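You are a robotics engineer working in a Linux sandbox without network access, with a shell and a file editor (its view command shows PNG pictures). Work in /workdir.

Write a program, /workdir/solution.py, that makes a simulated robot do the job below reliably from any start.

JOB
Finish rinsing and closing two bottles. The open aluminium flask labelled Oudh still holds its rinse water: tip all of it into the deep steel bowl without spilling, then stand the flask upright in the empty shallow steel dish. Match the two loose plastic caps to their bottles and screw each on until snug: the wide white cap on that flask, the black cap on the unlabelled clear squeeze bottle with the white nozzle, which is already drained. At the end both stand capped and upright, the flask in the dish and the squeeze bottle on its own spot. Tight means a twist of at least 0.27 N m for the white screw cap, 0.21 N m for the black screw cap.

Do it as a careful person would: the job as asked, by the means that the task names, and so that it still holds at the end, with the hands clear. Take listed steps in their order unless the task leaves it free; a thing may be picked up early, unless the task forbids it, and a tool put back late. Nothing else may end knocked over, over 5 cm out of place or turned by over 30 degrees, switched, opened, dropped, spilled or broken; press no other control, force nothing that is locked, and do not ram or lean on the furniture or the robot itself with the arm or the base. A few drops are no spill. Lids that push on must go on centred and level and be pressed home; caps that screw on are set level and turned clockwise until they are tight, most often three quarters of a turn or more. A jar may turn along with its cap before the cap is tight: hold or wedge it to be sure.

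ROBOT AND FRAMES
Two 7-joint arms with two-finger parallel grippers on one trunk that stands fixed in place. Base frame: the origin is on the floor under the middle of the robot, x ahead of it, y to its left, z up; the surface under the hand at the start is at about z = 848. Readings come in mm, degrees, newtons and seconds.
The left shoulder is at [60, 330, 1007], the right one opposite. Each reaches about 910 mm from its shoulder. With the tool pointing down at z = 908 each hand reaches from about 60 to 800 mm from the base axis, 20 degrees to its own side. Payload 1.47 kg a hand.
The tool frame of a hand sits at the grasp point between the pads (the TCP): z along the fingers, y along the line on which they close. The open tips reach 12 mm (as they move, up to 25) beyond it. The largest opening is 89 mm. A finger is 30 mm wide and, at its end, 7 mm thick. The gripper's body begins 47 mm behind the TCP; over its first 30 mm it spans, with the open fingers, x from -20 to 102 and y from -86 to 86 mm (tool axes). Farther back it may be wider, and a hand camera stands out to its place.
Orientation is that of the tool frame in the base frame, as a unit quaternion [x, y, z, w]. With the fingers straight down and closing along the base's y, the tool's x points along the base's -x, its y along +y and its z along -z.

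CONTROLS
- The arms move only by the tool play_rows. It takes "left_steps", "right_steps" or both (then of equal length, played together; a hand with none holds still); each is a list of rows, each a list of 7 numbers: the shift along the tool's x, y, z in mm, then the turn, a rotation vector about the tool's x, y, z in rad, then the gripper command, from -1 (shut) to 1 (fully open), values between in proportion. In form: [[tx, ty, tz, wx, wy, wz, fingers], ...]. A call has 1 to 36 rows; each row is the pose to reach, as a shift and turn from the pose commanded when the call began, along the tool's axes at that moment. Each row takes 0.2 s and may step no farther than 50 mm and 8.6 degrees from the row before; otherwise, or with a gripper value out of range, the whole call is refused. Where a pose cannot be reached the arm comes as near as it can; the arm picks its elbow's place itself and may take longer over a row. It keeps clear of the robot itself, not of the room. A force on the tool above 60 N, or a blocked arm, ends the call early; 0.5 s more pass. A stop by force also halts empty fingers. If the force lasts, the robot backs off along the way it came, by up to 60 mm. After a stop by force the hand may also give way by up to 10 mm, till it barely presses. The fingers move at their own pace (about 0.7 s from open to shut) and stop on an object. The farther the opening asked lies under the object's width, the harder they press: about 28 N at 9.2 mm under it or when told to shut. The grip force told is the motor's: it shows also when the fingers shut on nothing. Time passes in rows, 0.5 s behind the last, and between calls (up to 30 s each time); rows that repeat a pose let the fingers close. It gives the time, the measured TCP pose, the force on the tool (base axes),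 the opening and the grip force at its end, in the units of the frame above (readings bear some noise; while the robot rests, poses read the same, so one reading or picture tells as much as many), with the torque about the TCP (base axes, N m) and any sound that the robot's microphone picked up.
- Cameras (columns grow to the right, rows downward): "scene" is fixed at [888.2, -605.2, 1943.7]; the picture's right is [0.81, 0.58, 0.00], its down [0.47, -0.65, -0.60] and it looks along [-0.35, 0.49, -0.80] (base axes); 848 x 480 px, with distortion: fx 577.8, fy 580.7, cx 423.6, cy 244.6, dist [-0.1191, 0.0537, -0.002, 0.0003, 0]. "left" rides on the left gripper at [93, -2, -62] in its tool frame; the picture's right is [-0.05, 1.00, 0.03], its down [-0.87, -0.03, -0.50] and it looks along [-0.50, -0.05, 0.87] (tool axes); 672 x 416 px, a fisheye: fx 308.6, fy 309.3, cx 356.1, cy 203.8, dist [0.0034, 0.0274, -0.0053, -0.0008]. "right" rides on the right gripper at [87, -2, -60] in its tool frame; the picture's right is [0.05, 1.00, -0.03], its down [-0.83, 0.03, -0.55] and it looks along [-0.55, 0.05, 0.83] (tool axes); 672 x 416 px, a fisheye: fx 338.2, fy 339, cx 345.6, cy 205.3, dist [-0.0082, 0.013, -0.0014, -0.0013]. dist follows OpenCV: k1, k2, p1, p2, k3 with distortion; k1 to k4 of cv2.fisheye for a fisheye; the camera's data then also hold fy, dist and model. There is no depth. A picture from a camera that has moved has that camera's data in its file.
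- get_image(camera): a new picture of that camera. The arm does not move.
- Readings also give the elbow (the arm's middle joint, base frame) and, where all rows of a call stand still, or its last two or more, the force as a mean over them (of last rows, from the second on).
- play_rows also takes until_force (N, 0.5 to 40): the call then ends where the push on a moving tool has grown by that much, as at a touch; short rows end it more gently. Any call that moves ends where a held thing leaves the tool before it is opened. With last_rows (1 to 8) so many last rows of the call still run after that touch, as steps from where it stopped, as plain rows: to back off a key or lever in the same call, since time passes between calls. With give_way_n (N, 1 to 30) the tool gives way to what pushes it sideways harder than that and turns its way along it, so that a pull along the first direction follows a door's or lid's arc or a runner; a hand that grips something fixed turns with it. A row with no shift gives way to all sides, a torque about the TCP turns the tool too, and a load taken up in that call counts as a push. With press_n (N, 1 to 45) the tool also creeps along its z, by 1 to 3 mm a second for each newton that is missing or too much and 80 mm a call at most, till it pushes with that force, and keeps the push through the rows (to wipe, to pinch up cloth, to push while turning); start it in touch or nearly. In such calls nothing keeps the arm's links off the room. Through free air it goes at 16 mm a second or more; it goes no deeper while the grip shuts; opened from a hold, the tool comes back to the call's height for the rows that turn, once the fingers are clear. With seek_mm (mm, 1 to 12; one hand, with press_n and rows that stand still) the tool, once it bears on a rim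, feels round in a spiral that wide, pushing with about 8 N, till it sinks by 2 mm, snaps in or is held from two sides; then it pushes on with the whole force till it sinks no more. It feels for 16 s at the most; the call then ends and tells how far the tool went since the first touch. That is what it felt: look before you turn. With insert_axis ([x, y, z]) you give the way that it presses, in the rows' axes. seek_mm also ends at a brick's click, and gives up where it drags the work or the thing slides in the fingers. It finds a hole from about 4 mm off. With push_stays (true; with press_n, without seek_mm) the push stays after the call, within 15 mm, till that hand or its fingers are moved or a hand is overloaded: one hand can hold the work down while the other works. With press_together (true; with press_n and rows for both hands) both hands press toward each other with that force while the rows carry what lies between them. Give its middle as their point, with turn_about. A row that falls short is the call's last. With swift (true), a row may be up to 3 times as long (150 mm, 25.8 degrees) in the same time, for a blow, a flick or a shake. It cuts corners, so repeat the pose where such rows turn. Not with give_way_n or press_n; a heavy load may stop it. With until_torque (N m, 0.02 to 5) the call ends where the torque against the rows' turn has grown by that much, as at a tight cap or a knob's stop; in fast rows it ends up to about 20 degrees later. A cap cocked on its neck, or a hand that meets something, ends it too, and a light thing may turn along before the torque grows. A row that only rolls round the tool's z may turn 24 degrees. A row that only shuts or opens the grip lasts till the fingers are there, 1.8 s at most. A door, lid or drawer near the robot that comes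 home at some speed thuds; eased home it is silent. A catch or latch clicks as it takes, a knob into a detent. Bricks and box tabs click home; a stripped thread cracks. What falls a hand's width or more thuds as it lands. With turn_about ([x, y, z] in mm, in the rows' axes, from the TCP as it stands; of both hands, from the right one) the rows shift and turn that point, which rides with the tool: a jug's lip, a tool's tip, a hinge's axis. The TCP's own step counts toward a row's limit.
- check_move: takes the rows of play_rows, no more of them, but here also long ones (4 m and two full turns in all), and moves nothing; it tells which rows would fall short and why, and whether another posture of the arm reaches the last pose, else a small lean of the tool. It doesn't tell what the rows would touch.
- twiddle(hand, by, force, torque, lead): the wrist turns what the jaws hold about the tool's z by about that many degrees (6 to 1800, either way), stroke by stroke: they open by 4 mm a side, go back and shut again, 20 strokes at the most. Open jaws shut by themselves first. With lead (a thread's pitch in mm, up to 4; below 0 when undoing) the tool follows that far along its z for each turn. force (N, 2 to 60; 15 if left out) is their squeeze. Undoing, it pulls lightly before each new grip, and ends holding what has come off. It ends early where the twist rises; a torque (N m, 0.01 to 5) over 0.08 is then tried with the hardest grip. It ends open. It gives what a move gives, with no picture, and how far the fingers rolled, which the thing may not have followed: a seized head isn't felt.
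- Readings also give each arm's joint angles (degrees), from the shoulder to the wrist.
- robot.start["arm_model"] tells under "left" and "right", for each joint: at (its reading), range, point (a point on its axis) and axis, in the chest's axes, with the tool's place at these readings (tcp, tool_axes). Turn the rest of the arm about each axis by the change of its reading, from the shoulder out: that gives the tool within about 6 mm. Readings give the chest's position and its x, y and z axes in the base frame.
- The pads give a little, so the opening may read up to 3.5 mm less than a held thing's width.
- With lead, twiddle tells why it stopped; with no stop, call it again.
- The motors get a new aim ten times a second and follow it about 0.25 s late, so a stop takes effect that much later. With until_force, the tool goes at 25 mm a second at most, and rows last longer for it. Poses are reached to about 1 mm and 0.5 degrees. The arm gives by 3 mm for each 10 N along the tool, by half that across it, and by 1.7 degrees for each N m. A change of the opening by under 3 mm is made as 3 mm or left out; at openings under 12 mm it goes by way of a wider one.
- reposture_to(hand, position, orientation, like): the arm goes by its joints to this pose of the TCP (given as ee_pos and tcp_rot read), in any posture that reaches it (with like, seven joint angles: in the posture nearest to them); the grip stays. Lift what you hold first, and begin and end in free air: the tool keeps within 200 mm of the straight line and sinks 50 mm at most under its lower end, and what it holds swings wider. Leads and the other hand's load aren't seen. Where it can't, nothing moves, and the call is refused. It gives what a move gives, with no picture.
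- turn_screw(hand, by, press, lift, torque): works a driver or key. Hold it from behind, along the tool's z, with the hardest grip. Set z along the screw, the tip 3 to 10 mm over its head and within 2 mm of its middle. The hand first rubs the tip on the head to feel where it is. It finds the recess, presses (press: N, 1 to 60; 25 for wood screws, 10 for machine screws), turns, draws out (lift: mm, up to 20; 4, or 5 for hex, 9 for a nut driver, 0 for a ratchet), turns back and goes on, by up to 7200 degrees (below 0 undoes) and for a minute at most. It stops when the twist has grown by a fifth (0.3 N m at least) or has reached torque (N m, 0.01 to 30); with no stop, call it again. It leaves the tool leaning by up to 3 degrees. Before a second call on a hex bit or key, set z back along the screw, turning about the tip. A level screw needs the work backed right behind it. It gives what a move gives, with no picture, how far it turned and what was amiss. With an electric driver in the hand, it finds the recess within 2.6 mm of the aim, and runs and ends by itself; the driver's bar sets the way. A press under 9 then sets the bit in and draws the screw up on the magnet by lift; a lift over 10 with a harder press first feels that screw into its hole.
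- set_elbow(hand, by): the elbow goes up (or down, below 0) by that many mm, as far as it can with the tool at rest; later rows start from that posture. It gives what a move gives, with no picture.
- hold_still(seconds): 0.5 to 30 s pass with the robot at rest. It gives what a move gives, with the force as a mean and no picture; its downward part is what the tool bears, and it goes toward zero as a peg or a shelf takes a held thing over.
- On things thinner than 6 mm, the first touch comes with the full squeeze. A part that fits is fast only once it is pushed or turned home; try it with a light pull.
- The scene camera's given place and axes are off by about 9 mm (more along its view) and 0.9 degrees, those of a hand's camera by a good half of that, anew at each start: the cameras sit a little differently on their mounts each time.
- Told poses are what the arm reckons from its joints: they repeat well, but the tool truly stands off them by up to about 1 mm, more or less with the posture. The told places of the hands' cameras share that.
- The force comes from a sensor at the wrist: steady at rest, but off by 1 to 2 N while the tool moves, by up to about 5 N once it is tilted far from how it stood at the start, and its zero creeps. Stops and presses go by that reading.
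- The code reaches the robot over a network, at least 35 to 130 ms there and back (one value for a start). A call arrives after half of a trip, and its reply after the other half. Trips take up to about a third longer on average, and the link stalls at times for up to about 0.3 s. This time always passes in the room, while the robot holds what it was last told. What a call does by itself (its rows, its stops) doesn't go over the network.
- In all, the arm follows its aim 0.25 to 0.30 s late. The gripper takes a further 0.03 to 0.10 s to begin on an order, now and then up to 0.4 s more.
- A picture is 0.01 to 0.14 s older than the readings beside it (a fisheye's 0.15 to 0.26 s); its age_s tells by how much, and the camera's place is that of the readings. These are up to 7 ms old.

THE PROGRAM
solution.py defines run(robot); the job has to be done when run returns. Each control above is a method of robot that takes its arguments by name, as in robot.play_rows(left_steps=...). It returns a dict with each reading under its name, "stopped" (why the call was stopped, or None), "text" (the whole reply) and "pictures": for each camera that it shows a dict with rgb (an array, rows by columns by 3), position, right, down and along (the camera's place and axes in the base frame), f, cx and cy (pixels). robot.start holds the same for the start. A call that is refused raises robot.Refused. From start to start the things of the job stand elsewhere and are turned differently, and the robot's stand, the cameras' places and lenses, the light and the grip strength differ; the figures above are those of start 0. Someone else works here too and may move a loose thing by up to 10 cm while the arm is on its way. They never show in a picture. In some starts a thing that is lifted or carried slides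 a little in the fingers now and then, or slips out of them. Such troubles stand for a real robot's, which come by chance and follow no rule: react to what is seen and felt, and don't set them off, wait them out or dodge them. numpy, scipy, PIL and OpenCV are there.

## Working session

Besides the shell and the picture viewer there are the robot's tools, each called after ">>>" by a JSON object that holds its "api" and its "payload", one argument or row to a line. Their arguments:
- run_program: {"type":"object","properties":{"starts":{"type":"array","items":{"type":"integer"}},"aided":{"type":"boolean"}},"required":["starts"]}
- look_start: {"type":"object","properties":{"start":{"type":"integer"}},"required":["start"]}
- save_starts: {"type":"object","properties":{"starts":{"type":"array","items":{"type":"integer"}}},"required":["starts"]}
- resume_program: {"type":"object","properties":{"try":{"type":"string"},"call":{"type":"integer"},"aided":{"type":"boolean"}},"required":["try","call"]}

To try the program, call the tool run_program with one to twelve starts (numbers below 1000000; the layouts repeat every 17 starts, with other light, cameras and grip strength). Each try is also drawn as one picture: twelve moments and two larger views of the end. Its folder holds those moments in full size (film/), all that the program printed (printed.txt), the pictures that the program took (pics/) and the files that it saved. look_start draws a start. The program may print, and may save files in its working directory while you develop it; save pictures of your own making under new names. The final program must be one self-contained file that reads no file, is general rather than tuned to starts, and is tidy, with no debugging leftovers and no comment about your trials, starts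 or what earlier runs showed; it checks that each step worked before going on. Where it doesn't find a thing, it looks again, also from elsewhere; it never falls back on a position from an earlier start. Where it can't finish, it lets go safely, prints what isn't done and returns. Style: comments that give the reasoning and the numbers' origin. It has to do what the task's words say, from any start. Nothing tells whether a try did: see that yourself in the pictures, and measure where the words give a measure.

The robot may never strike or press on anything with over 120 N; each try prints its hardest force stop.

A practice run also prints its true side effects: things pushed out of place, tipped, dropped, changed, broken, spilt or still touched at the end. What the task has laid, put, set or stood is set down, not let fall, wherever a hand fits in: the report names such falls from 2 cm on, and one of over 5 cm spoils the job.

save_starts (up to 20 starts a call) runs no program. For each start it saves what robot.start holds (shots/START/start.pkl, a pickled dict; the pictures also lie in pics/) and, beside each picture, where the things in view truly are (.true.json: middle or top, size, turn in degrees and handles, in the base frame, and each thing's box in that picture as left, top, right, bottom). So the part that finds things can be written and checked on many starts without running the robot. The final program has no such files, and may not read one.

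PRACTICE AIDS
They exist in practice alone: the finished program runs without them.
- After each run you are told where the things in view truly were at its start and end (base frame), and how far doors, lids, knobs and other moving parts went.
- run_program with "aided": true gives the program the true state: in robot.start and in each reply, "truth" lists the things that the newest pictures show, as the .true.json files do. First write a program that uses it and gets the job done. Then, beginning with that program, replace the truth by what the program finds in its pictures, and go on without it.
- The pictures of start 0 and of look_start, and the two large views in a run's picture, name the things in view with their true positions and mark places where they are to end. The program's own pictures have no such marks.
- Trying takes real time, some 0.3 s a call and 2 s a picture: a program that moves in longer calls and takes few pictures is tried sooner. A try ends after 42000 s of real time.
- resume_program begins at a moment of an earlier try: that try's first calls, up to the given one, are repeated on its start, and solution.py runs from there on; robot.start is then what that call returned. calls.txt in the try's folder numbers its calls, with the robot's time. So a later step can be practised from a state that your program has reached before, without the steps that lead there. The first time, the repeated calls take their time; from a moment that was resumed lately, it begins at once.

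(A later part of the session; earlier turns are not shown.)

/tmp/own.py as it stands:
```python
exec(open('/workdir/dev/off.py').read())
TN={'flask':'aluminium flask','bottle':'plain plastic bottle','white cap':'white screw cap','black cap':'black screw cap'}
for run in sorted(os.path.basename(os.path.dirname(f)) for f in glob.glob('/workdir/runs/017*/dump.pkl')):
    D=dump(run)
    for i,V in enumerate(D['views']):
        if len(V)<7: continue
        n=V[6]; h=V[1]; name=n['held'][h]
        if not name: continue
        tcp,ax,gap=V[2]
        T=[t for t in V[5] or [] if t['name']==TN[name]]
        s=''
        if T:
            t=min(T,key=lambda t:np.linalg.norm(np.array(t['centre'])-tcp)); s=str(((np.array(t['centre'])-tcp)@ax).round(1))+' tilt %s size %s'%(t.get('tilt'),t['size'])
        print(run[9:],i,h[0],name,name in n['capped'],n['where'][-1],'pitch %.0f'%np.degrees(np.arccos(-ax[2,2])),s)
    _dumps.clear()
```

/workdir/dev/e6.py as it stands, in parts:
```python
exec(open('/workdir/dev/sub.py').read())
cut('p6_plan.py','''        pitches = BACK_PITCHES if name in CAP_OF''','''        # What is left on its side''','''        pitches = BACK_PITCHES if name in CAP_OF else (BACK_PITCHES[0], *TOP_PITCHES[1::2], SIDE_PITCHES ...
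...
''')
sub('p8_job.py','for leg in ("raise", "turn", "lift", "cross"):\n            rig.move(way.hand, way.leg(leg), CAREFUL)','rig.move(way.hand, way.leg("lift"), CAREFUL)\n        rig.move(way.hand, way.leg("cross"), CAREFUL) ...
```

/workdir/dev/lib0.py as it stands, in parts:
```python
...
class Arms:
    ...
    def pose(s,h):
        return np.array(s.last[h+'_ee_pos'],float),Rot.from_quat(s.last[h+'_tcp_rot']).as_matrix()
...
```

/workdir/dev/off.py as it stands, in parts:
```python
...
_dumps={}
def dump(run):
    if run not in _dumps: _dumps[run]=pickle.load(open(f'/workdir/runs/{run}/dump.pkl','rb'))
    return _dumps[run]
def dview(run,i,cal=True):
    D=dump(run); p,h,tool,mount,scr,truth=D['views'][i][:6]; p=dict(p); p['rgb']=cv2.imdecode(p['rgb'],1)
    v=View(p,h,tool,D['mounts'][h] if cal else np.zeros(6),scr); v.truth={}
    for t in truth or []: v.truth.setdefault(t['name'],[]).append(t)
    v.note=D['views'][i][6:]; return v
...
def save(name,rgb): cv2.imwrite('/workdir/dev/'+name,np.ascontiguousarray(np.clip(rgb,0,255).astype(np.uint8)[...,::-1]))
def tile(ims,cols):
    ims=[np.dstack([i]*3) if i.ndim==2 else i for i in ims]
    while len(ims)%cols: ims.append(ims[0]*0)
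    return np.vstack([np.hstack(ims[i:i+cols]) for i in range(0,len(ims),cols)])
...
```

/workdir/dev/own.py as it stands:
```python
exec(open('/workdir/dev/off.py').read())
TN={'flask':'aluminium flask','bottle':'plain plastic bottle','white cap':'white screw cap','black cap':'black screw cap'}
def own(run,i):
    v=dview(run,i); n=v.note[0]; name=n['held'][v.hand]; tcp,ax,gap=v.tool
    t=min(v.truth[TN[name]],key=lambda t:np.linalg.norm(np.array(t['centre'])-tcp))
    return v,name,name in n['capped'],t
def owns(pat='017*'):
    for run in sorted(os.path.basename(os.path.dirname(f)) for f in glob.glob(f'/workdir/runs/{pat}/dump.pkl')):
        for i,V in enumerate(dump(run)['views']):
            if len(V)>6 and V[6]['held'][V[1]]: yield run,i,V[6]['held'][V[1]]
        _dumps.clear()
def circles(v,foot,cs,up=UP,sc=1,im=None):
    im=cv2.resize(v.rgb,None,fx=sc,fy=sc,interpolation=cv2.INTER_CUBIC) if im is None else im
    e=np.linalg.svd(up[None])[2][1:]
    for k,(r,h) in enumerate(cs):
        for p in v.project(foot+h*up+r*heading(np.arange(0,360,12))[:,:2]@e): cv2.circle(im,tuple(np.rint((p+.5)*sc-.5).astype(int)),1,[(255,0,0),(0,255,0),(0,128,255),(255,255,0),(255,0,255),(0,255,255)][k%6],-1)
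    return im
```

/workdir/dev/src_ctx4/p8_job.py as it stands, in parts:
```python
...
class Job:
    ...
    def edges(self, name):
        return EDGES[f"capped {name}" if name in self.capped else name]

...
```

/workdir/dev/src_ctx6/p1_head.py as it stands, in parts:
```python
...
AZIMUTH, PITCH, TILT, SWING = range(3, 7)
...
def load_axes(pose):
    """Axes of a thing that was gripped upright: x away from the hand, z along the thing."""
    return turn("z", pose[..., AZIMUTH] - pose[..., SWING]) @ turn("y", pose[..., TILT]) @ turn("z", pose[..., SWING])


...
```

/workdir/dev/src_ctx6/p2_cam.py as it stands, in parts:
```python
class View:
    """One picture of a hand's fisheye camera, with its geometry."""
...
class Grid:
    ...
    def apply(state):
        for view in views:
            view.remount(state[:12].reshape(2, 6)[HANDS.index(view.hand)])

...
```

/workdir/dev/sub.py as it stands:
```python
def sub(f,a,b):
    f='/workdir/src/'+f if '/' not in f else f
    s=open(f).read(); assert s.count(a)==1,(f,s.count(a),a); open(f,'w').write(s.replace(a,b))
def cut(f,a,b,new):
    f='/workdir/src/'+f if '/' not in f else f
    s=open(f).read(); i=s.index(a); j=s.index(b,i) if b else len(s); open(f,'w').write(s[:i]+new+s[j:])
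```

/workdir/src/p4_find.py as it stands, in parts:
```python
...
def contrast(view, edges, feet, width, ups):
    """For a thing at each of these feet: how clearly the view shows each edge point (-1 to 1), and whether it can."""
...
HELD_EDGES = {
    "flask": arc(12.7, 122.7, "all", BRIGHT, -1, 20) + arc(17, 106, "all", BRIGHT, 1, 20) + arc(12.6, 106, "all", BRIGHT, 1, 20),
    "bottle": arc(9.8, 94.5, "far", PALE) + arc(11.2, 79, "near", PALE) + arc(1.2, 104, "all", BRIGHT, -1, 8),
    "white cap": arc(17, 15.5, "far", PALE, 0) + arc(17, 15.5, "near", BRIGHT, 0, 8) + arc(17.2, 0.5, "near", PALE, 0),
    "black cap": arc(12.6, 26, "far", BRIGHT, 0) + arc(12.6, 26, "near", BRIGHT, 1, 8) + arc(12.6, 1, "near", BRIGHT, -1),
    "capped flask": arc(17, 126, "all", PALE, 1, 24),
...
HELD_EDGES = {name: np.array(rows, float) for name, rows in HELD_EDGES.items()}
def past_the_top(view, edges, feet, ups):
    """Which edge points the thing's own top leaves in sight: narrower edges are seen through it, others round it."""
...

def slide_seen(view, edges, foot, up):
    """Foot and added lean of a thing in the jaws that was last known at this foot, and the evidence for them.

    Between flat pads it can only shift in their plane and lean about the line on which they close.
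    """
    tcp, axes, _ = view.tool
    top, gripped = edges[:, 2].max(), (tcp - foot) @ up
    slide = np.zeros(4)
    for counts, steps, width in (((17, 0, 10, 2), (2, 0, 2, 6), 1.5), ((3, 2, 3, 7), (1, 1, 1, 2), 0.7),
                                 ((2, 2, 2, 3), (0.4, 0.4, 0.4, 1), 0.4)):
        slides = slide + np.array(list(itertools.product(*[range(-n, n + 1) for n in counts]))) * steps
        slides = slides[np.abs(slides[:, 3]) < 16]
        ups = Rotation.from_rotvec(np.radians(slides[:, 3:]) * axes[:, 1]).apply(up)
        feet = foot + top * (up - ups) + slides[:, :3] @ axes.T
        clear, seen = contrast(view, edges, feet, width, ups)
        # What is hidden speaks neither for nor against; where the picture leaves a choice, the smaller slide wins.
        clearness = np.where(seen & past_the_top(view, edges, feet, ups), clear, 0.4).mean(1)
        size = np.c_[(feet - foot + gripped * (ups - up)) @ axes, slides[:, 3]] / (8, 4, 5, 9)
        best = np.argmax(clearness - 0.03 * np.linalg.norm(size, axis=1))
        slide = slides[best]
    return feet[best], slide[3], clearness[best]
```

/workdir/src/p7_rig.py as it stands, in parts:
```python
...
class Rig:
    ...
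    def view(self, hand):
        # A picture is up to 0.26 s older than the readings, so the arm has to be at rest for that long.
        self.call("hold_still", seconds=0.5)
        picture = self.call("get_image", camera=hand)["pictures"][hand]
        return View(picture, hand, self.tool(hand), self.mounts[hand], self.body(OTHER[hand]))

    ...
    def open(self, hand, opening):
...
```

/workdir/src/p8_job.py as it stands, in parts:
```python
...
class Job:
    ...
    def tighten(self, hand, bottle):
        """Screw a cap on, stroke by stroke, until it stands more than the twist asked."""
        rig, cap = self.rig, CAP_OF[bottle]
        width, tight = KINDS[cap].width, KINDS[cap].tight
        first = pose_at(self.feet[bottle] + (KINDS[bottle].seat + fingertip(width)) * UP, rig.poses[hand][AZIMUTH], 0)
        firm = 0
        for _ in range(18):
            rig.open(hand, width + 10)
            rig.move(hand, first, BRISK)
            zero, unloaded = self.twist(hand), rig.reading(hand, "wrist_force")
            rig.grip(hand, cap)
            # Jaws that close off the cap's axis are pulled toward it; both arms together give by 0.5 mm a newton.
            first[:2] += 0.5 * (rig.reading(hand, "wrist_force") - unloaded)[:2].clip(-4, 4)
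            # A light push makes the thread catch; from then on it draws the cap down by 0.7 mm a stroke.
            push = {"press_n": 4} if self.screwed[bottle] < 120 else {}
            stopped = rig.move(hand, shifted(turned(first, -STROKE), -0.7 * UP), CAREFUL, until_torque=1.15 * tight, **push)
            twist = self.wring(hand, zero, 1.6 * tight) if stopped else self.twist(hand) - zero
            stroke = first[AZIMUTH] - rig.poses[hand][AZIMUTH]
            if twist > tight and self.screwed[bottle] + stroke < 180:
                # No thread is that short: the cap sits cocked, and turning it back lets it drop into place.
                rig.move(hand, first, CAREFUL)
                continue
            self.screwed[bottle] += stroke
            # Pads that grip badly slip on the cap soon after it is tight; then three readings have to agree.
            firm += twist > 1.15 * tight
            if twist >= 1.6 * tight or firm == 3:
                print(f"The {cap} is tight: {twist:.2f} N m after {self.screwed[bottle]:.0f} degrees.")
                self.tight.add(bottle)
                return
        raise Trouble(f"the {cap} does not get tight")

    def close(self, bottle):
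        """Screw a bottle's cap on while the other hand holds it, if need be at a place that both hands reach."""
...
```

```bash
cd /workdir && n=$(grep -n "^tighten . *.* bottle" runs/048_start112/log.txt | tail -1 | cut -d: -f1); m=$(grep -n "^let_go" runs/048_start112/log.txt | cut -d: -f1 | awk -v n=$n '$1>n' | head -1); sed -n "$((m-62)),$((m))p" runs/048_start112/log.txt | sed 's/ q \[[^]]*\]//' | cut -c1-170; cat dev/off.py
```

```text
    288 t656 hold_s r [470.1  77.9 829.5] yaw -48.5 F [-0.3, -0.2, -0.4] T [0.03, -0.09, -0.03] g 36.5 0N   
    289 t657 play_r r [469.9  77.8 829.5] yaw -48.5 F [-1.0, -0.5, -0.4] T [-0.03, -0.01, -0.03] g 25.7 28N   
    290 t662 play_r r [469.8  77.8 829.3] yaw 262.5 F [-1.3, 0.7, -0.5] T [0.02, -0.05, -0.16] g 25.7 28N {'until_torque': 0.24149999999999996} stopped in row 16 (right h
wring right -0.03 0.336
    291 t663 play_r r [469.7  77.8 829. ] yaw 261.6 F [-1.5, 1.1, -0.2] T [-0.08, -0.03, 0.11] g 25.7 27N   
    292 t664 hold_s r [469.9  77.7 829. ] yaw 261.6 F [-1.8, 1.6, -0.1] T [-0.1, 0.0, 0.11] g 25.7 28N   
    293 t665 play_r r [469.7  78.  829. ] yaw 260.6 F [-0.8, 1.2, -0.5] T [-0.05, -0.04, 0.11] g 25.7 28N   
    294 t666 hold_s r [469.6  78.  829. ] yaw 260.7 F [-0.5, 1.0, -0.6] T [-0.04, -0.04, 0.11] g 25.7 28N   
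    295 t667 play_r r [470.  78. 829.] yaw 260.2 F [-1.9, 1.1, -0.5] T [-0.01, -0.04, 0.19] g 25.7 28N   
    296 t668 hold_s r [469.9  77.9 829. ] yaw 260.0 F [-1.9, 0.9, -0.5] T [0.01, -0.04, 0.2] g 25.7 28N   
    297 t669 play_r r [469.7  78.1 829. ] yaw 259.6 F [-1.3, 0.7, -0.5] T [0.01, -0.07, 0.27] g 25.7 28N   
    298 t670 hold_s r [469.6  78.2 829. ] yaw 259.6 F [-0.9, 0.7, -0.4] T [0.0, -0.05, 0.27] g 25.7 28N   
    299 t671 play_r r [470.   78.2 829.1] yaw 259.1 F [-2.1, 1.3, -0.4] T [-0.01, -0.04, 0.27] g 25.7 28N   
    300 t672 hold_s r [470.   78.1 829. ] yaw 259.1 F [-2.2, 1.4, -0.3] T [0.0, -0.02, 0.26] g 25.7 28N   
    301 t673 play_r r [469.7  78.2 829. ] yaw 258.6 F [-1.5, 0.9, -0.5] T [0.04, -0.04, 0.25] g 25.7 28N   
    302 t674 hold_s r [469.7  78.3 829. ] yaw 258.6 F [-1.1, 0.7, -0.5] T [0.05, -0.01, 0.24] g 25.7 28N   
  -> wring 0.30000000000000004
    303 t677 play_r r [470.   77.4 829.1] yaw 258.1 F [0.1, -0.3, -0.7] T [0.04, -0.02, -0.03] g 29.7 0N   
    304 t678 play_r r [470.1  77.4 829.1] yaw 258.1 F [0.2, -0.4, -0.8] T [0.04, 0.0, -0.03] g 35.6 0N   
    305 t681 play_r r [469.3  77.1 829.5] yaw -48.3 F [-0.2, 0.2, -0.7] T [-0.03, -0.07, -0.02] g 35.6 0N   
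    306 t682 hold_s r [469.4  77.1 829.5] yaw -48.4 F [-0.2, 0.2, -0.7] T [-0.03, -0.06, -0.02] g 35.6 0N   
    307 t684 play_r r [469.7  77.5 829.8] yaw -48.4 F [2.0, 1.6, -0.5] T [0.01, -0.1, -0.02] g 25.9 28N   
    308 t685 play_r r [469.2  77.6 829.9] yaw -57.4 F [0.5, 0.4, -0.6] T [0.04, -0.06, -0.04] g 25.7 29N {'until_torque': 0.24149999999999996} stopped in row 4 (right han
wring right -0.02 0.336
    309 t686 play_r r [468.9  77.5 830. ] yaw -58.2 F [-0.3, -0.1, -0.4] T [0.15, -0.01, 0.13] g 25.7 28N   
    310 t687 hold_s r [469.   77.5 830.1] yaw -58.2 F [-0.3, -0.2, -0.2] T [0.16, 0.02, 0.13] g 25.7 28N   
    311 t688 play_r r [469.   77.4 830.1] yaw -58.7 F [-0.2, -0.3, -0.3] T [0.04, -0.03, 0.25] g 25.7 28N   
    312 t690 hold_s r [469.   77.5 830.1] yaw -58.7 F [0.0, -0.3, -0.2] T [0.02, 0.0, 0.24] g 25.7 28N   
    313 t690 play_r r [468.9  77.5 830.1] yaw -59.2 F [0.1, -0.2, -0.2] T [-0.04, -0.02, 0.25] g 25.7 28N   
    314 t692 hold_s r [468.9  77.5 830.1] yaw -59.2 F [0.0, -0.2, -0.2] T [-0.03, -0.04, 0.24] g 25.7 28N   
    315 t693 play_r r [468.9  77.5 830.1] yaw -59.7 F [-0.2, -0.1, -0.4] T [-0.04, -0.06, 0.25] g 25.7 29N   
    316 t694 hold_s r [468.9  77.5 830.1] yaw -59.7 F [0.0, -0.2, -0.5] T [-0.02, -0.03, 0.24] g 25.7 28N   
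    317 t695 play_r r [468.9  77.5 830.1] yaw -60.3 F [-0.4, -0.1, -0.5] T [-0.02, -0.08, 0.23] g 25.1 28N   
    318 t696 hold_s r [468.9  77.5 830.1] yaw -60.3 F [-0.3, 0.1, -0.5] T [-0.05, -0.06, 0.24] g 25.1 28N   
    319 t697 play_r r [468.8  77.5 830.1] yaw -60.8 F [-0.3, 0.2, -0.5] T [-0.05, -0.09, 0.25] g 25.1 28N   
    320 t698 hold_s r [468.8  77.5 830.1] yaw -60.8 F [-0.3, 0.2, -0.5] T [-0.05, -0.08, 0.24] g 25.1 28N   
  -> wring 0.26
    321 t700 play_r r [468.9  77.5 830.1] yaw -61.5 F [-0.4, 0.2, -0.4] T [-0.04, -0.08, -0.03] g 29.2 0N   
    322 t702 play_r r [468.9  77.5 830.1] yaw -61.5 F [-0.1, 0.2, -0.4] T [-0.05, -0.05, -0.03] g 35.9 0N   
    323 t703 play_r r [470.4  78.  829.4] yaw -48.2 F [-0.3, 0.0, -0.8] T [-0.02, -0.07, -0.03] g 35.9 0N   
    324 t704 hold_s r [470.4  78.2 829.4] yaw -48.2 F [-0.2, 0.0, -0.8] T [-0.01, -0.06, -0.03] g 35.9 0N   
    325 t706 play_r r [469.9  77.8 829.4] yaw -48.2 F [-2.4, -1.9, 0.1] T [-0.02, -0.03, -0.05] g 25.9 27N   
    326 t707 play_r r [469.9  77.6 829.4] yaw -49.3 F [-0.7, -1.0, -0.6] T [-0.02, -0.04, -0.14] g 25.9 28N {'until_torque': 0.24149999999999996} stopped in row 3 (right 
wring right -0.03 0.336
    327 t708 play_r r [469.9  78.  829.3] yaw -50.3 F [-0.7, -1.6, -0.1] T [-0.07, -0.02, 0.11] g 25.9 28N   
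    328 t709 hold_s r [470.   78.  829.5] yaw -50.3 F [-0.3, -1.0, -0.1] T [-0.1, -0.03, 0.11] g 25.9 28N   
    329 t710 play_r r [470.   77.9 829.5] yaw -51.1 F [0.0, -0.9, -0.4] T [-0.04, -0.02, 0.1] g 25.9 28N   
    330 t711 hold_s r [470.   77.8 829.5] yaw -51.1 F [0.2, -0.7, -0.4] T [-0.04, 0.0, 0.1] g 25.9 28N   
    331 t712 play_r r [470.2  78.1 829.5] yaw -52.2 F [-0.8, -1.1, -0.1] T [-0.11, -0.02, 0.12] g 25.9 28N   
    332 t713 hold_s r [470.1  77.9 829.5] yaw -52.2 F [-0.5, -0.4, -0.3] T [-0.16, -0.03, 0.11] g 25.9 28N   
    333 t714 play_r r [470.   77.8 829.5] yaw -52.7 F [-0.3, -0.8, -0.3] T [-0.05, 0.0, 0.22] g 25.9 28N   
    334 t715 hold_s r [470.   77.8 829.5] yaw -52.7 F [-0.1, -0.5, -0.3] T [-0.07, 0.0, 0.22] g 25.9 28N   
    335 t716 play_r r [470.   78.2 829.4] yaw -53.2 F [-1.0, -1.3, -0.1] T [-0.08, -0.02, 0.25] g 25.9 28N   
    336 t717 hold_s r [469.9  77.9 829.5] yaw -53.2 F [-0.8, -1.1, -0.2] T [-0.09, -0.03, 0.23] g 25.9 28N   
    337 t718 play_r r [469.8  77.9 829.5] yaw -53.9 F [-0.7, -1.0, -0.6] T [-0.02, -0.05, 0.25] g 25.9 28N   
    338 t720 hold_s r [469.8  77.9 829.5] yaw -53.9 F [-0.5, -0.9, -0.5] T [0.0, -0.04, 0.24] g 25.9 28N   
  -> wring 0.27
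    339 t722 play_r r [470.1  78.2 829.5] yaw -54.6 F [-0.3, -0.2, -0.6] T [0.02, -0.08, -0.03] g 30.5 0N   
    340 t723 play_r r [470.2  78.2 829.5] yaw -54.6 F [-0.2, -0.1, -0.6] T [0.01, -0.06, -0.03] g 36.5 0N   
    341 t726 play_r r [ 469.4   77.6 1100.1] yaw -54.6 F [-0.1, 0.0, -0.9] T [0.0, -0.04, -0.03] g 36.5 0N   
    342 t730 repost r [ 299.1 -399.7 1149.9] yaw -0.2 F [-0.1, -0.1, -0.4] T [0.01, -0.03, -0.03] g 36.5 0N   
    343 t731 play_r r [ 299.4 -399.7 1150.1] yaw -0.2 F [-0.1, -0.1, -0.3] T [0.01, -0.05, -0.03] g 88.8 0N   
let_go left bottle
import sys,glob,json,pickle,time,os; sys.path.insert(0,'/workdir/dev')
import geo
src=''.join(open(f).read() for f in sorted(glob.glob('/workdir/src/p*.py')))
exec(compile(src,'all','exec'))
_dumps={}
def dump(run):
    if run not in _dumps: _dumps[run]=pickle.load(open(f'/workdir/runs/{run}/dump.pkl','rb'))
    return _dumps[run]
def dview(run,i,cal=True):
    D=dump(run); p,h,tool,mount,scr,truth=D['views'][i][:6]; p=dict(p); p['rgb']=cv2.imdecode(p['rgb'],1)
    v=View(p,h,tool,D['mounts'][h] if cal else np.zeros(6),scr); v.truth={}
    for t in truth or []: v.truth.setdefault(t['name'],[]).append(t)
    v.note=D['views'][i][6:]; return v
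def droom(run):
    R=Room.__new__(Room); R.__dict__=dict(dump(run)['room']); R.grid=Grid(4); return R
def dplanner(run,feet):
    D=dump(run); arms={h:Arm(D['start'],h) for h in HANDS}
    P=Planner(arms,Terrain(droom(run),feet,{}),feet,{},{})
    for h in HANDS:
        q,_=arms[h].postures(PARKED[h][None]); q=q[np.argmin(np.abs(q[:,4]))]; P=P.beside(h,q[None],89)
    return P
def save(name,rgb): cv2.imwrite('/workdir/dev/'+name,np.ascontiguousarray(np.clip(rgb,0,255).astype(np.uint8)[...,::-1]))
def tile(ims,cols):
    ims=[np.dstack([i]*3) if i.ndim==2 else i for i in ims]
    while len(ims)%cols: ims.append(ims[0]*0)
    return np.vstack([np.hstack(ims[i:i+cols]) for i in range(0,len(ims),cols)])
np.set_printoptions(precision=2,suppress=True,linewidth=200)
def truths(s):
    T=geo.truth(s%17); f=T['aluminium flask']; b=T['plain plastic bottle']; zt=f['foot_top_z'][0]; a=np.radians(b['yaw']); 
    P=lambda t,z:np.array([*t['centre'][:2],z],float)
    d=dict(flask=P(f,zt),bowl=P(T['steel wash bowl'],zt),dish=P(T['steel drip dish'],zt),bottle=P(b,zt+130))
    d['black']=d['bottle']+turn('z',b['yaw']-97)@[76,-41,0]; d['white']=d['flask']+turn('z',b['yaw']-97)@[-13,92,0]
    return d
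def crop(v,p,size,out=200):
    # virtual pinhole look at p, upright
    d=p-v.place; D=np.linalg.norm(d); d/=D; r=np.cross(d,UP); r/=np.linalg.norm(r); u=np.cross(d,r)
    t=np.linspace(-size/2,size/2,out); P=p+t[None,:,None]*r+t[:,None,None]*u
    uv=v.project(P).astype(np.float32); return cv2.remap(v.rgb,uv[...,0],uv[...,1],cv2.INTER_CUBIC)
PARK={h:pose_at([300,SIDE[h]*400,1150],0,0) for h in HANDS}
def planner(s):
    R=Room.__new__(Room); R.__dict__=pickle.load(open(f'/workdir/dev/room{s}.pkl','rb')); R.grid=Grid(4); st=geo.start(s%17); arms={h:Arm(st,h) for h in HANDS}
    F=pickle.load(open(f'/workdir/dev/found{s}.pkl','rb')); feet={k:np.array(v[0][0] if isinstance(v,list) else v) for k,v in F.items()}
    P=Planner(arms,Terrain(R,feet,{}),feet,{},{})
    for h in HANDS:
        q,_=arms[h].postures(PARK[h][None]); q=q[np.argmin(np.abs(q[:,4]))]; P=P.beside(h,q[None],89)
    return P
def show(w):
    print(' ',w.hand,'cost %.2f'%w.cost,' | '.join(f'{n} {np.round(p[-1]).astype(int).tolist()}' for n,p,j in w.legs)); print('      q',[np.round(np.degrees(j[-1])).astype(int).tolist() for n,p,j in w.legs if n in('grip','tip','lower','stroke')])

def topmap(P,s=None,balls=(),sc=1.0):
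    R=P.terrain.room; im=np.zeros(R.block.shape+(3,),np.float32); im[R.table]=(90,70,50); im[R.block]=(170,80,60)
    r=np.where(P.terrain.from_clutter==0,R.rises,0); col=cv2.applyColorMap(np.clip(r*1.3,0,255).astype(np.uint8),cv2.COLORMAP_JET)[...,::-1]
    im[r>0]=col[r>0]; im=cv2.resize(im,None,fx=4*sc,fy=4*sc,interpolation=cv2.INTER_NEAREST)
    px=lambda p:(int((p[1]-R.grid.low[1])*sc),int((p[0]-R.grid.low[0])*sc))
    for n,f in P.feet.items(): cv2.circle(im,px(f),int(KINDS[n].tiers[0][0]*sc),(255,255,255),1)
    if s is not None:
        for n,t in geo.truth(s%17).items():
            a=np.radians(t.get('yaw',0)); t={'size':[6,6,6],'centre':t.get('top',[0,0]),**t}; c=np.array(t['centre'][:2]); ex=np.array([np.cos(a),np.sin(a)])*t['size'][0]/2; ey=np.array([-np.sin(a),np.cos(a)])*t['size'][1]/2
            if n not in('aluminium flask','steel wash bowl','steel drip dish'): cv2.polylines(im,[np.array([px(c+i*ex+j*ey) for i,j in((1,1),(1,-1),(-1,-1),(-1,1))])],True,(255,0,255),1)
    for (c,r),colr in balls:
        m=np.zeros(im.shape[:2],np.uint8)
        for p,rr in zip(c.reshape(-1,3),np.tile(r,len(c.reshape(-1,3))//len(r))): cv2.circle(m,px(p),int(rr*sc),1,-1)
        im[cv2.morphologyEx(m,cv2.MORPH_GRADIENT,np.ones((2,2)))>0]=colr
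    return im[::-1,::-1]

def explain(P,w,name,loadlegs=('cross','tip')):
    for n,poses,J in w.legs:
        arm=P.arms[w.hand]; gap=opening_for(name) if n in('grip','approach','leave') else KINDS[name].width
        c,r=arm.balls(J,hand_balls(gap))
        if n in loadlegs:
            h,sz=np.array(KINDS[name].balls).T; c=np.hstack([c,poses[:,None,:3]+(w.offset+h[:,None]*UP)@load_axes(poses).transpose(0,2,1)]); r=np.r_[r,sz]
        g=(P.terrain.ground(c)-r); cl=P.terrain.clutter(c)-r
        th={k:min((outside(apart(c,f)-R,c[...,2]-f[2]-t)-r).min() for R,t in KINDS[k].tiers) for k,f in P.feet.items() if k!=name}; k=min(th,key=th.get)
        o,orr=P.bodies[OTHER[w.hand]]; ot=((cdist(c.reshape(-1,3),o)-orr).min(1).reshape(len(c),-1)-r).min()
        print('    %-8s ground %4.0f(b%d) clutter %4.0f(b%d) %s %4.0f other %4.0f strain %.2f'%(n,g.min(),g.min(0).argmin(),cl.min(),cl.min(0).argmin(),k,th[k],ot,arm.strain(J).max()),np.round(poses[-1]).astype(int),np.round(np.degrees(J[-1])).astype(int))
```

```bash
cd /workdir && grep -h -B1 -E "^        slide" runs/048_start116/log.txt | grep -v '^--' | paste - - | awk '{$1=$1};1' | tail -22; grep -c "has_slid True" runs/048*/log.txt; python - <<'E'
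exec(open('/workdir/dev/off.py').read())
ims=[]
for i in (47,48,49):
    v=dview('048_start116',i); ims.append(v.rgb)
D=dump('048_start116')
idx=[i for i,v in enumerate(D['views']) if v[6]['held']['right']=='black cap']
print(idx)
ims.append(dview('048_start116',idx[-1]).rgb)
save('m.png',tile(ims,2))
E
cat dev/hs.py dev/heldset.py | head -60
```

```text
view 25 left slide [-0.3 0.4 3.2] 2.0 0.70
view 29 left slide [-7.4 0.4 6.4] 1.0 0.67
view 30 left slide [-1.2 0.4 0.6] 0.0 0.69
view 31 left slide [-3.2 -0.4 -5.8] -1.0 0.75
view 32 left slide [-1.1 -0. -0.8] -1.0 0.74
view 33 left slide [-1.1 -0.4 -1. ] -1.0 0.74
view 37 left slide [-0.4 0. 1.4] 0.0 0.59
view 38 left slide [-2.1 0.4 -0.6] -1.0 0.46
view 41 left slide [-0.4 -0. -0.4] 0.0 0.83
view 42 left slide [2.2 0.4 4.5] 3.0 0.84
view 47 right slide [0.4 1. 0. ] 0.0 0.42
view 48 right slide [ 2.9 1.4 -8.4] -10.0 0.48
view 49 right slide [-3.3 0. 8.8] 9.0 0.54
view 50 right slide [ 1. -0.6 -2. ] 0.0 0.62
view 51 right slide [0. 0. 0.] 0.0 0.40
view 73 right slide [0. 0.4 0. ] 0.0 0.42
view 74 right slide [ 4.2 1. -8.6] -8.0 0.50
view 75 right slide [-1.3 -1. 7.2] 9.0 0.53
view 76 right slide [-2.2 0.4 1.2] 0.0 0.72
view 77 right slide [-4.8 1.6 -3.6] -11.0 0.48
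view 99 right slide [-0.4 -0.2 -0.4] 0.0 0.43
view 100 right slide [-0.9 0. -0. ] 1.0 0.49
runs/048_start112/log.txt:0
runs/048_start113/log.txt:1
runs/048_start114/log.txt:0
runs/048_start115/log.txt:0
runs/048_start116/log.txt:6
runs/048_start117/log.txt:0
[47, 48, 49, 50, 51, 73, 74, 75, 76, 77, 99, 100]
exec(open('/workdir/dev/own.py').read())
HS=pickle.load(open('/workdir/dev/heldset.pkl','rb'))
def hcase(c):
    p,h,tool,mount,scr,truth,n=c['V']; p=dict(p); p['rgb']=cv2.imdecode(p['rgb'],1); v=View(p,h,tool,mount,scr)
    name=n['held'][h]; pose=n['poses'][h]; foot=pose[:3]+load_axes(pose)@n['offsets'][h]; up=load_axes(pose)[:,2]
    ts=[t for t in truth or [] if t['name']==TN[name]]
    t=min(ts,key=lambda t:np.linalg.norm(np.array(t['centre'])-tool[0])) if ts else None
    return v,pose,foot,up,t
def hkind(c):
    n=c['V'][6]; name=n['held'][c['V'][1]]; return ('capped ' if name in n['capped'] else '')+name
HALF={'flask':61,'bottle':45.5,'black cap':13,'white cap':8}
def score(kind,edges=None,allrows=False):
    E=HELD_EDGES[kind] if edges is None else np.array(edges,float); errs=[]
    for c in HS:
        if hkind(c)!=kind: continue
        v,pose,foot,up,t=hcase(c)
        f,lean,cl=slide_seen(v,E,foot,up); u=Rotation.from_rotvec(np.radians(lean)*v.tool[1][:,1]).apply(up)
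        if t is None: print(c['run'],c['i'],'no truth',(f-foot)@turn('z',pose[3]),lean,'%.2f'%cl); continue
        hh=HALF[kind.replace('capped ','')]; A=turn('z',pose[3])
        e0=(t['centre']-(foot+hh*up))@A; e=(t['centre']-(f+hh*u))@A; tl=np.degrees(np.arccos(min(u[2],1)))
        errs.append([*e,abs(tl-t['tilt']),cl])
        if allrows or np.abs(e0).max()>2.5 or np.abs(e).max()>2.5 or abs(tl-t['tilt'])>2 or t['tilt']>1: print('  ',c['run'],c['i'],'pitch %.0f'%pose[4],'before',e0.round(1),'after',e.round(1),'tilt true',t['tilt'],'est %.0f (lean %.0f)'%(tl,lean),'%.2f'%cl)
    errs=np.array(errs)
    if len(errs): print(kind,len(errs),'rms',np.sqrt((errs**2).mean(0)),'max',np.abs(errs).max(0),'min cl %.2f'%errs[:,4].min())
# collect all held views (with truth) of runs 018+ into one small pickle
exec(open('/workdir/dev/own.py').read())
out=[]
for pat in sys.argv[1:]:
  for run in sorted(os.path.basename(os.path.dirname(f)) for f in glob.glob(f'/workdir/runs/{pat}/dump.pkl')):
    D=dump(run)
    for i,V in enumerate(D['views']):
        n=V[6]; h=V[1]
        if n['held'][h] and 'has_slid' in n['where']:
            out.append(dict(run=run,i=i,V=V,mount=D['mounts'][h]))
    _dumps.clear()
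pickle.dump(out,open('/workdir/dev/heldset.pkl','wb')); print(len(out))
```

View /workdir/dev/m.png

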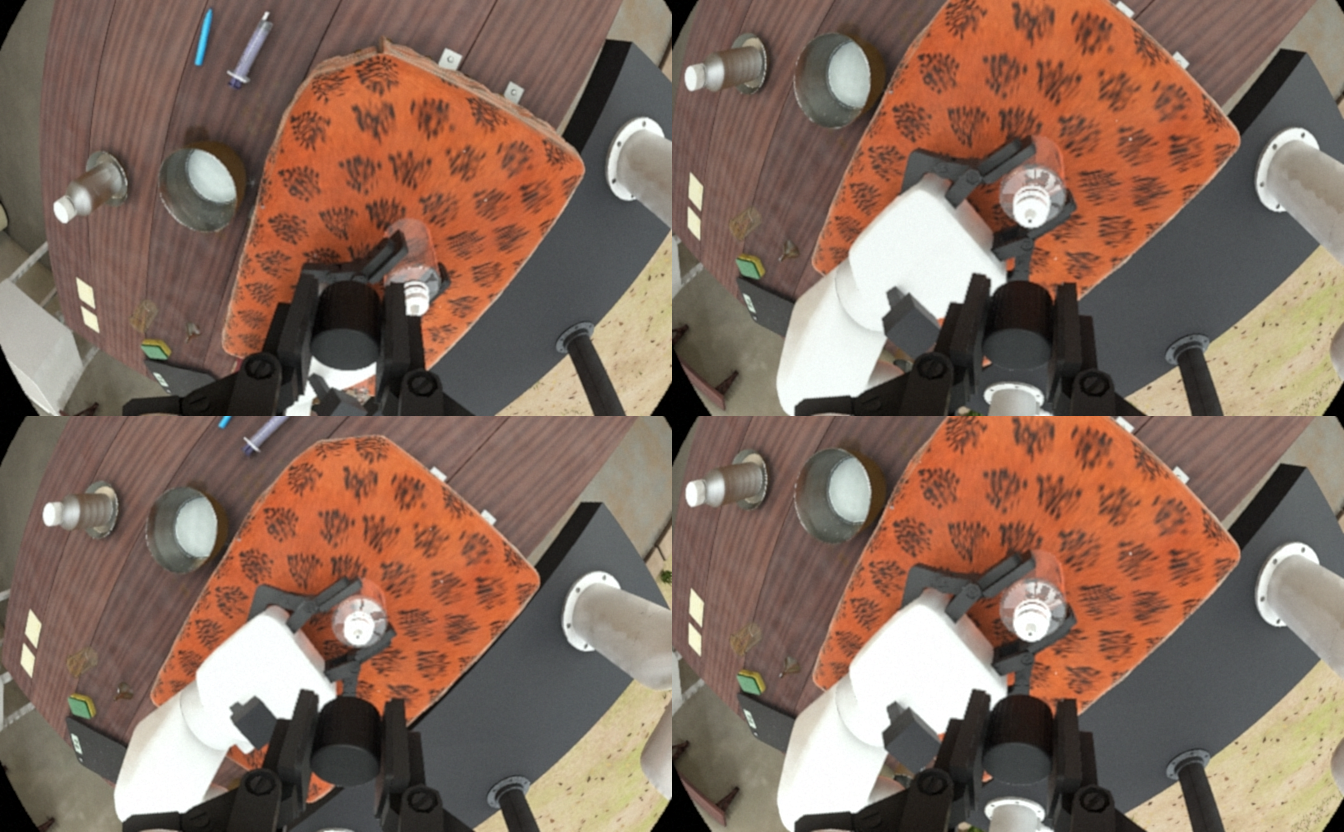

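```bash
cd /workdir && cat > dev/e11.py <<'E'
exec(open('/workdir/dev/off.py').read())
out=[]
for run in sorted(os.path.basename(os.path.dirname(f)) for pat in ('02[3-9]*','04[8]*') for f in glob.glob(f'/workdir/runs/{pat}/dump.pkl')):
    D=dump(run)
    for i,V in enumerate(D['views']):
        if len(V)>6 and V[6]['held'][V[1]] and 'has_slid' in V[6]['where']: out.append(dict(run=run,i=i,V=V))
    _dumps.clear()
pickle.dump(out,open('/workdir/dev/heldset2.pkl','wb')); print(len(out))
E
python dev/e11.py
cat > dev/e12.py <<'E'
exec(open('/workdir/dev/off.py').read())
from multiprocessing import Pool
HS=pickle.load(open('/workdir/dev/heldset2.pkl','rb'))
s=open('/workdir/src/p4_find.py').read(); s=s[s.index('def slide_seen'):].replace('slide_seen','local_seen').replace('((17, 0, 10, 2), (2, 0, 2, 6), 1.5), ((3, 2, 3, 7), (1, 1, 1, 2), 0.7)','((2, 2, 2, 1), (1, 1, 1, 2), 0.7)'); exec(s)
def one(c):
    p,h,tool,mount,scr,truth,n=c['V']; p=dict(p); p['rgb']=cv2.imdecode(p['rgb'],1); v=View(p,h,tool,mount,scr)
    name=n['held'][h]; pose=n['poses'][h]; f0=pose[:3]+load_axes(pose)@n['offsets'][h]; up=load_axes(pose)[:,2]
    kind=('capped ' if name in n['capped'] else '')+name; E=HELD_EDGES[kind]
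    f,lean,cl=slide_seen(v,E,f0,up); f2,l2,cl2=local_seen(v,E,f0,up)
    q=pose.copy(); q[[PITCH,TILT]]-=lean
    known,seen=np.array([f0,f])+E[:,2].max()*np.array([up,load_axes(q)[:,2]])-v.place; ratio=seen@known/(known@known)
    d=math.hypot(np.linalg.norm(seen-ratio*known)/3.5,(ratio-1)/0.1)
    return c['run'],c['i'],kind,(f-f0)@v.tool[1],lean,cl,cl2,d
with Pool(4) as P: R=P.map(one,HS)
for r in R:
    if r[7]>0.8: print(r[0],r[1],r[2],r[3].round(1),r[4],'cl %.2f local %.2f d %.1f'%r[5:], 'SLID' if r[7]>1 and r[5]>0.42 else '')
for k in HELD_EDGES: 
    a=np.array([r[5] for r in R if r[2]==k and r[7]<=0.8]); print(k,len(a),np.percentile(a,[0,10,50,90]))
E
timeout 550 python dev/e12.py
```

```text
457
024_start26 29 flask [-0.9 -0.   7.2] 2.0 cl 0.50 local 0.51 d 1.0 
027_start28 62 flask [-2. -0. -2.] 0.0 cl 0.69 local 0.69 d 0.8 
027_start28 63 flask [-2.2  0.  -2. ] 0.0 cl 0.70 local 0.70 d 0.8 
027_start28 64 flask [-2.2 -0.  -2. ] 0.0 cl 0.67 local 0.67 d 0.8 
027_start28 66 flask [-2.4  0.  -1.6] 0.0 cl 0.68 local 0.68 d 0.8 
027_start28 67 flask [-2.   0.4 -2. ] 0.0 cl 0.67 local 0.67 d 0.8 
027_start29 62 flask [-1.3  1.   1.4] -1.0 cl 0.67 local 0.67 d 0.8 
027_start30 62 flask [-0.6  0.   0.3] -2.0 cl 0.65 local 0.53 d 1.2 SLID
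028_start103 46 black cap [-1.4  2.  -1.6] 0.0 cl 0.45 local 0.45 d 0.8 
028_start106 70 black cap [ 2.6  1.  -6.6] -7.0 cl 0.49 local 0.48 d 0.9 
028_start106 71 black cap [-4.9 -0.4  6.8] 5.0 cl 0.55 local 0.49 d 1.0 SLID
029_start108 38 capped flask [-28.1   0.   -2.5] -8.0 cl 0.58 local 0.28 d 7.9 SLID
029_start109 40 flask [-0.4 -0.   2.3] 3.0 cl 0.72 local 0.39 d 1.4 SLID
029_start109 79 black cap [-22.1   1.4  13.1] 15.0 cl 0.52 local 0.38 d 3.2 SLID
029_start109 92 black cap [-3.1 -1.  -0.4] 2.0 cl 0.55 local 0.52 d 0.9 
029_start109 114 black cap [-7.3 -0.   2.4] -1.0 cl 0.42 local 0.38 d 0.9 
029_start109 115 black cap [-0.9  1.4 -2.2] 2.0 cl 0.39 local 0.38 d 0.9 
029_start109 116 black cap [-6.8  0.   0.4] 0.0 cl 0.46 local 0.44 d 1.2 SLID
029_start109 173 black cap [-5.8  0.  -4.1] 13.0 cl 0.45 local 0.34 d 2.8 SLID
029_start109 174 black cap [-10.6  -1.   15.6] 15.0 cl 0.64 local 0.46 d 2.7 SLID
029_start109 176 black cap [-3.5 -0.   4.9] 7.0 cl 0.65 local 0.54 d 0.8 
029_start110 20 flask [-0.4  0.   3.5] 3.0 cl 0.73 local 0.61 d 1.2 SLID
029_start110 24 flask [-0.8  0.   4.2] 4.0 cl 0.59 local 0.49 d 1.8 SLID
029_start110 26 flask [-2.6  0.4  0.7] 1.0 cl 0.64 local 0.61 d 1.0 SLID
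029_start110 51 capped bottle [-1.2  1.  -1.4] -3.0 cl 0.79 local 0.77 d 1.1 SLID
048_start113 48 capped bottle [-10.8  -0.2  -7.4] -5.0 cl 0.69 local 0.49 d 1.3 SLID
048_start116 29 flask [-7.4  0.4  6.4] 1.0 cl 0.67 local 0.38 d 2.3 SLID
048_start116 31 flask [-3.2 -0.4 -5.8] -1.0 cl 0.75 local 0.32 d 1.2 SLID
048_start116 48 black cap [ 2.9  1.4 -8.4] -10.0 cl 0.48 local 0.48 d 1.1 SLID
048_start116 49 black cap [-3.3  0.   8.8] 9.0 cl 0.54 local 0.46 d 1.2 SLID
048_start116 74 black cap [ 4.2  1.  -8.6] -8.0 cl 0.50 local 0.47 d 1.1 SLID
048_start116 75 black cap [-1.3 -1.   7.2] 9.0 cl 0.53 local 0.45 d 1.1 SLID
048_start116 77 black cap [-4.8  1.6 -3.6] -11.0 cl 0.48 local 0.41 d 0.8 
048_start117 30 flask [-0.5  1.   2. ] 2.0 cl 0.53 local 0.53 d 0.9 
flask 173 [0.5  0.57 0.67 0.7 ]
bottle 24 [0.66 0.67 0.73 0.8 ]
white cap 70 [0.38 0.5  0.56 0.62]
black cap 104 [0.37 0.43 0.56 0.7 ]
capped flask 30 [0.68 0.69 0.77 0.84]
capped bottle 22 [0.66 0.68 0.75 0.79]
```

```bash
cd /workdir && python - <<'E'
exec(open('dev/sub.py').read())
cut('p4_find.py','def slide_seen',None,'''def slide_seen(view, edges, foot, up):
    """Foot and added lean of a thing in the jaws that was last known at this foot, and the evidence for them.

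    Between flat pads it can only shift in their plane and lean about the line on which they close.
    """
    tcp, axes, _ = view.tool
    top, gripped = edges[:, 2].max(), (tcp - foot) @ up

    def fit(*stages):
        slide = np.zeros(4)
        for counts, steps, width in (*stages, ((2, 2, 2, 3), (0.4, 0.4, 0.4, 1), 0.4)):
            slides = slide + np.array(list(itertools.product(*[range(-n, n + 1) for n in counts]))) * steps
            slides = slides[np.abs(slides[:, 3]) < 16]
            ups = Rotation.from_rotvec(np.radians(slides[:, 3:]) * axes[:, 1]).apply(up)
            feet = foot + top * (up - ups) + slides[:, :3] @ axes.T
            clear, seen = contrast(view, edges, feet, width, ups)
            # What is hidden speaks neither for nor against; where the picture leaves a choice, the smaller slide wins.
            clearness = np.where(seen & past_the_top(view, edges, feet, ups), clear, 0.4).mean(1)
            size = np.c_[(feet - foot + gripped * (ups - up)) @ axes, slides[:, 3]] / (8, 4, 5, 9)
            best = np.argmax(clearness - 0.03 * np.linalg.norm(size, axis=1))
            slide = slides[best]
        return feet[best], slide[3], clearness[best]

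    near = fit(((2, 2, 2, 1), (1, 1, 1, 2), 0.7))
    far = fit(((17, 0, 10, 2), (2, 0, 2, 6), 1.5), ((3, 2, 3, 7), (1, 1, 1, 2), 0.7))
    # Edges in the background can make a wrong fit better by up to 0.06.
    return far if far[2] > near[2] + 0.08 else near
''')
sub('p8_job.py','''        firm = 0
''','''        margin = 0
''')
sub('p8_job.py','''            # Pads that grip badly slip on the cap soon after it is tight; then three readings have to agree.
            firm += twist > 1.15 * tight
            if twist >= 1.6 * tight or firm == 3:
''','''            # Pads that grip badly slip on the cap soon after it is tight; then several strokes have to make up the margin.
            margin += max(twist / tight - 1, 0)
            if margin >= 0.6:
''')
E
sed -i "s/^s=open.*$//; s/; f2,l2,cl2=local_seen(v,E,f0,up)/; cl2=0/" dev/e12.py; timeout 550 python dev/e12.py
```

```text
027_start28 62 flask [-2. -0. -2.] 0.0 cl 0.69 local 0.00 d 0.8 
027_start28 63 flask [-2.  -0.  -2.4] 0.0 cl 0.70 local 0.00 d 0.9 
027_start28 64 flask [-2.4 -0.4 -1.6] 0.0 cl 0.67 local 0.00 d 0.8 
027_start28 66 flask [-2.4  0.  -1.6] 0.0 cl 0.68 local 0.00 d 0.8 
027_start28 67 flask [-2.   0.4 -2. ] 0.0 cl 0.67 local 0.00 d 0.8 
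027_start30 62 flask [-0.6  0.   0.3] -2.0 cl 0.65 local 0.00 d 1.2 SLID
028_start103 46 black cap [-1.4  2.  -1.6] 0.0 cl 0.45 local 0.00 d 0.8 
029_start108 38 capped flask [-28.1   0.   -2.5] -8.0 cl 0.58 local 0.00 d 7.9 SLID
029_start109 40 flask [-0.4 -0.   2.3] 3.0 cl 0.72 local 0.00 d 1.4 SLID
029_start109 79 black cap [-22.1   1.4  13.1] 15.0 cl 0.52 local 0.00 d 3.2 SLID
029_start109 92 black cap [-1.9 -1.  -1.6] 2.0 cl 0.52 local 0.00 d 0.9 
029_start109 115 black cap [-2.3  1.  -1.6] 1.0 cl 0.38 local 0.00 d 0.9 
029_start109 116 black cap [-2.3 -2.  -2.4] 1.0 cl 0.44 local 0.00 d 1.2 SLID
029_start109 173 black cap [-5.8  0.  -4.1] 13.0 cl 0.45 local 0.00 d 2.8 SLID
029_start109 174 black cap [-10.6  -1.   15.6] 15.0 cl 0.64 local 0.00 d 2.7 SLID
029_start109 176 black cap [-3.5 -0.   4.9] 7.0 cl 0.65 local 0.00 d 0.8 
029_start110 20 flask [-0.4  0.   3.5] 3.0 cl 0.73 local 0.00 d 1.2 SLID
029_start110 24 flask [-0.8  0.   4.2] 4.0 cl 0.59 local 0.00 d 1.8 SLID
029_start110 26 flask [-1.4  0.4 -0.3] 1.0 cl 0.61 local 0.00 d 1.0 
029_start110 51 capped bottle [-0.4  1.4 -2. ] -3.0 cl 0.77 local 0.00 d 1.1 SLID
048_start113 48 capped bottle [-10.8  -0.2  -7.4] -5.0 cl 0.69 local 0.00 d 1.3 SLID
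048_start116 29 flask [-7.4  0.4  6.4] 1.0 cl 0.67 local 0.00 d 2.3 SLID
048_start116 31 flask [-3.2 -0.4 -5.8] -1.0 cl 0.75 local 0.00 d 1.2 SLID
048_start117 30 flask [-0.5  1.   2. ] 2.0 cl 0.53 local 0.00 d 0.9 
flask 175 [0.5  0.57 0.67 0.7 ]
bottle 24 [0.66 0.67 0.73 0.8 ]
white cap 70 [0.38 0.5  0.56 0.62]
black cap 112 [0.37 0.42 0.55 0.69]
capped flask 30 [0.67 0.68 0.77 0.84]
capped bottle 22 [0.66 0.7  0.75 0.79]
```

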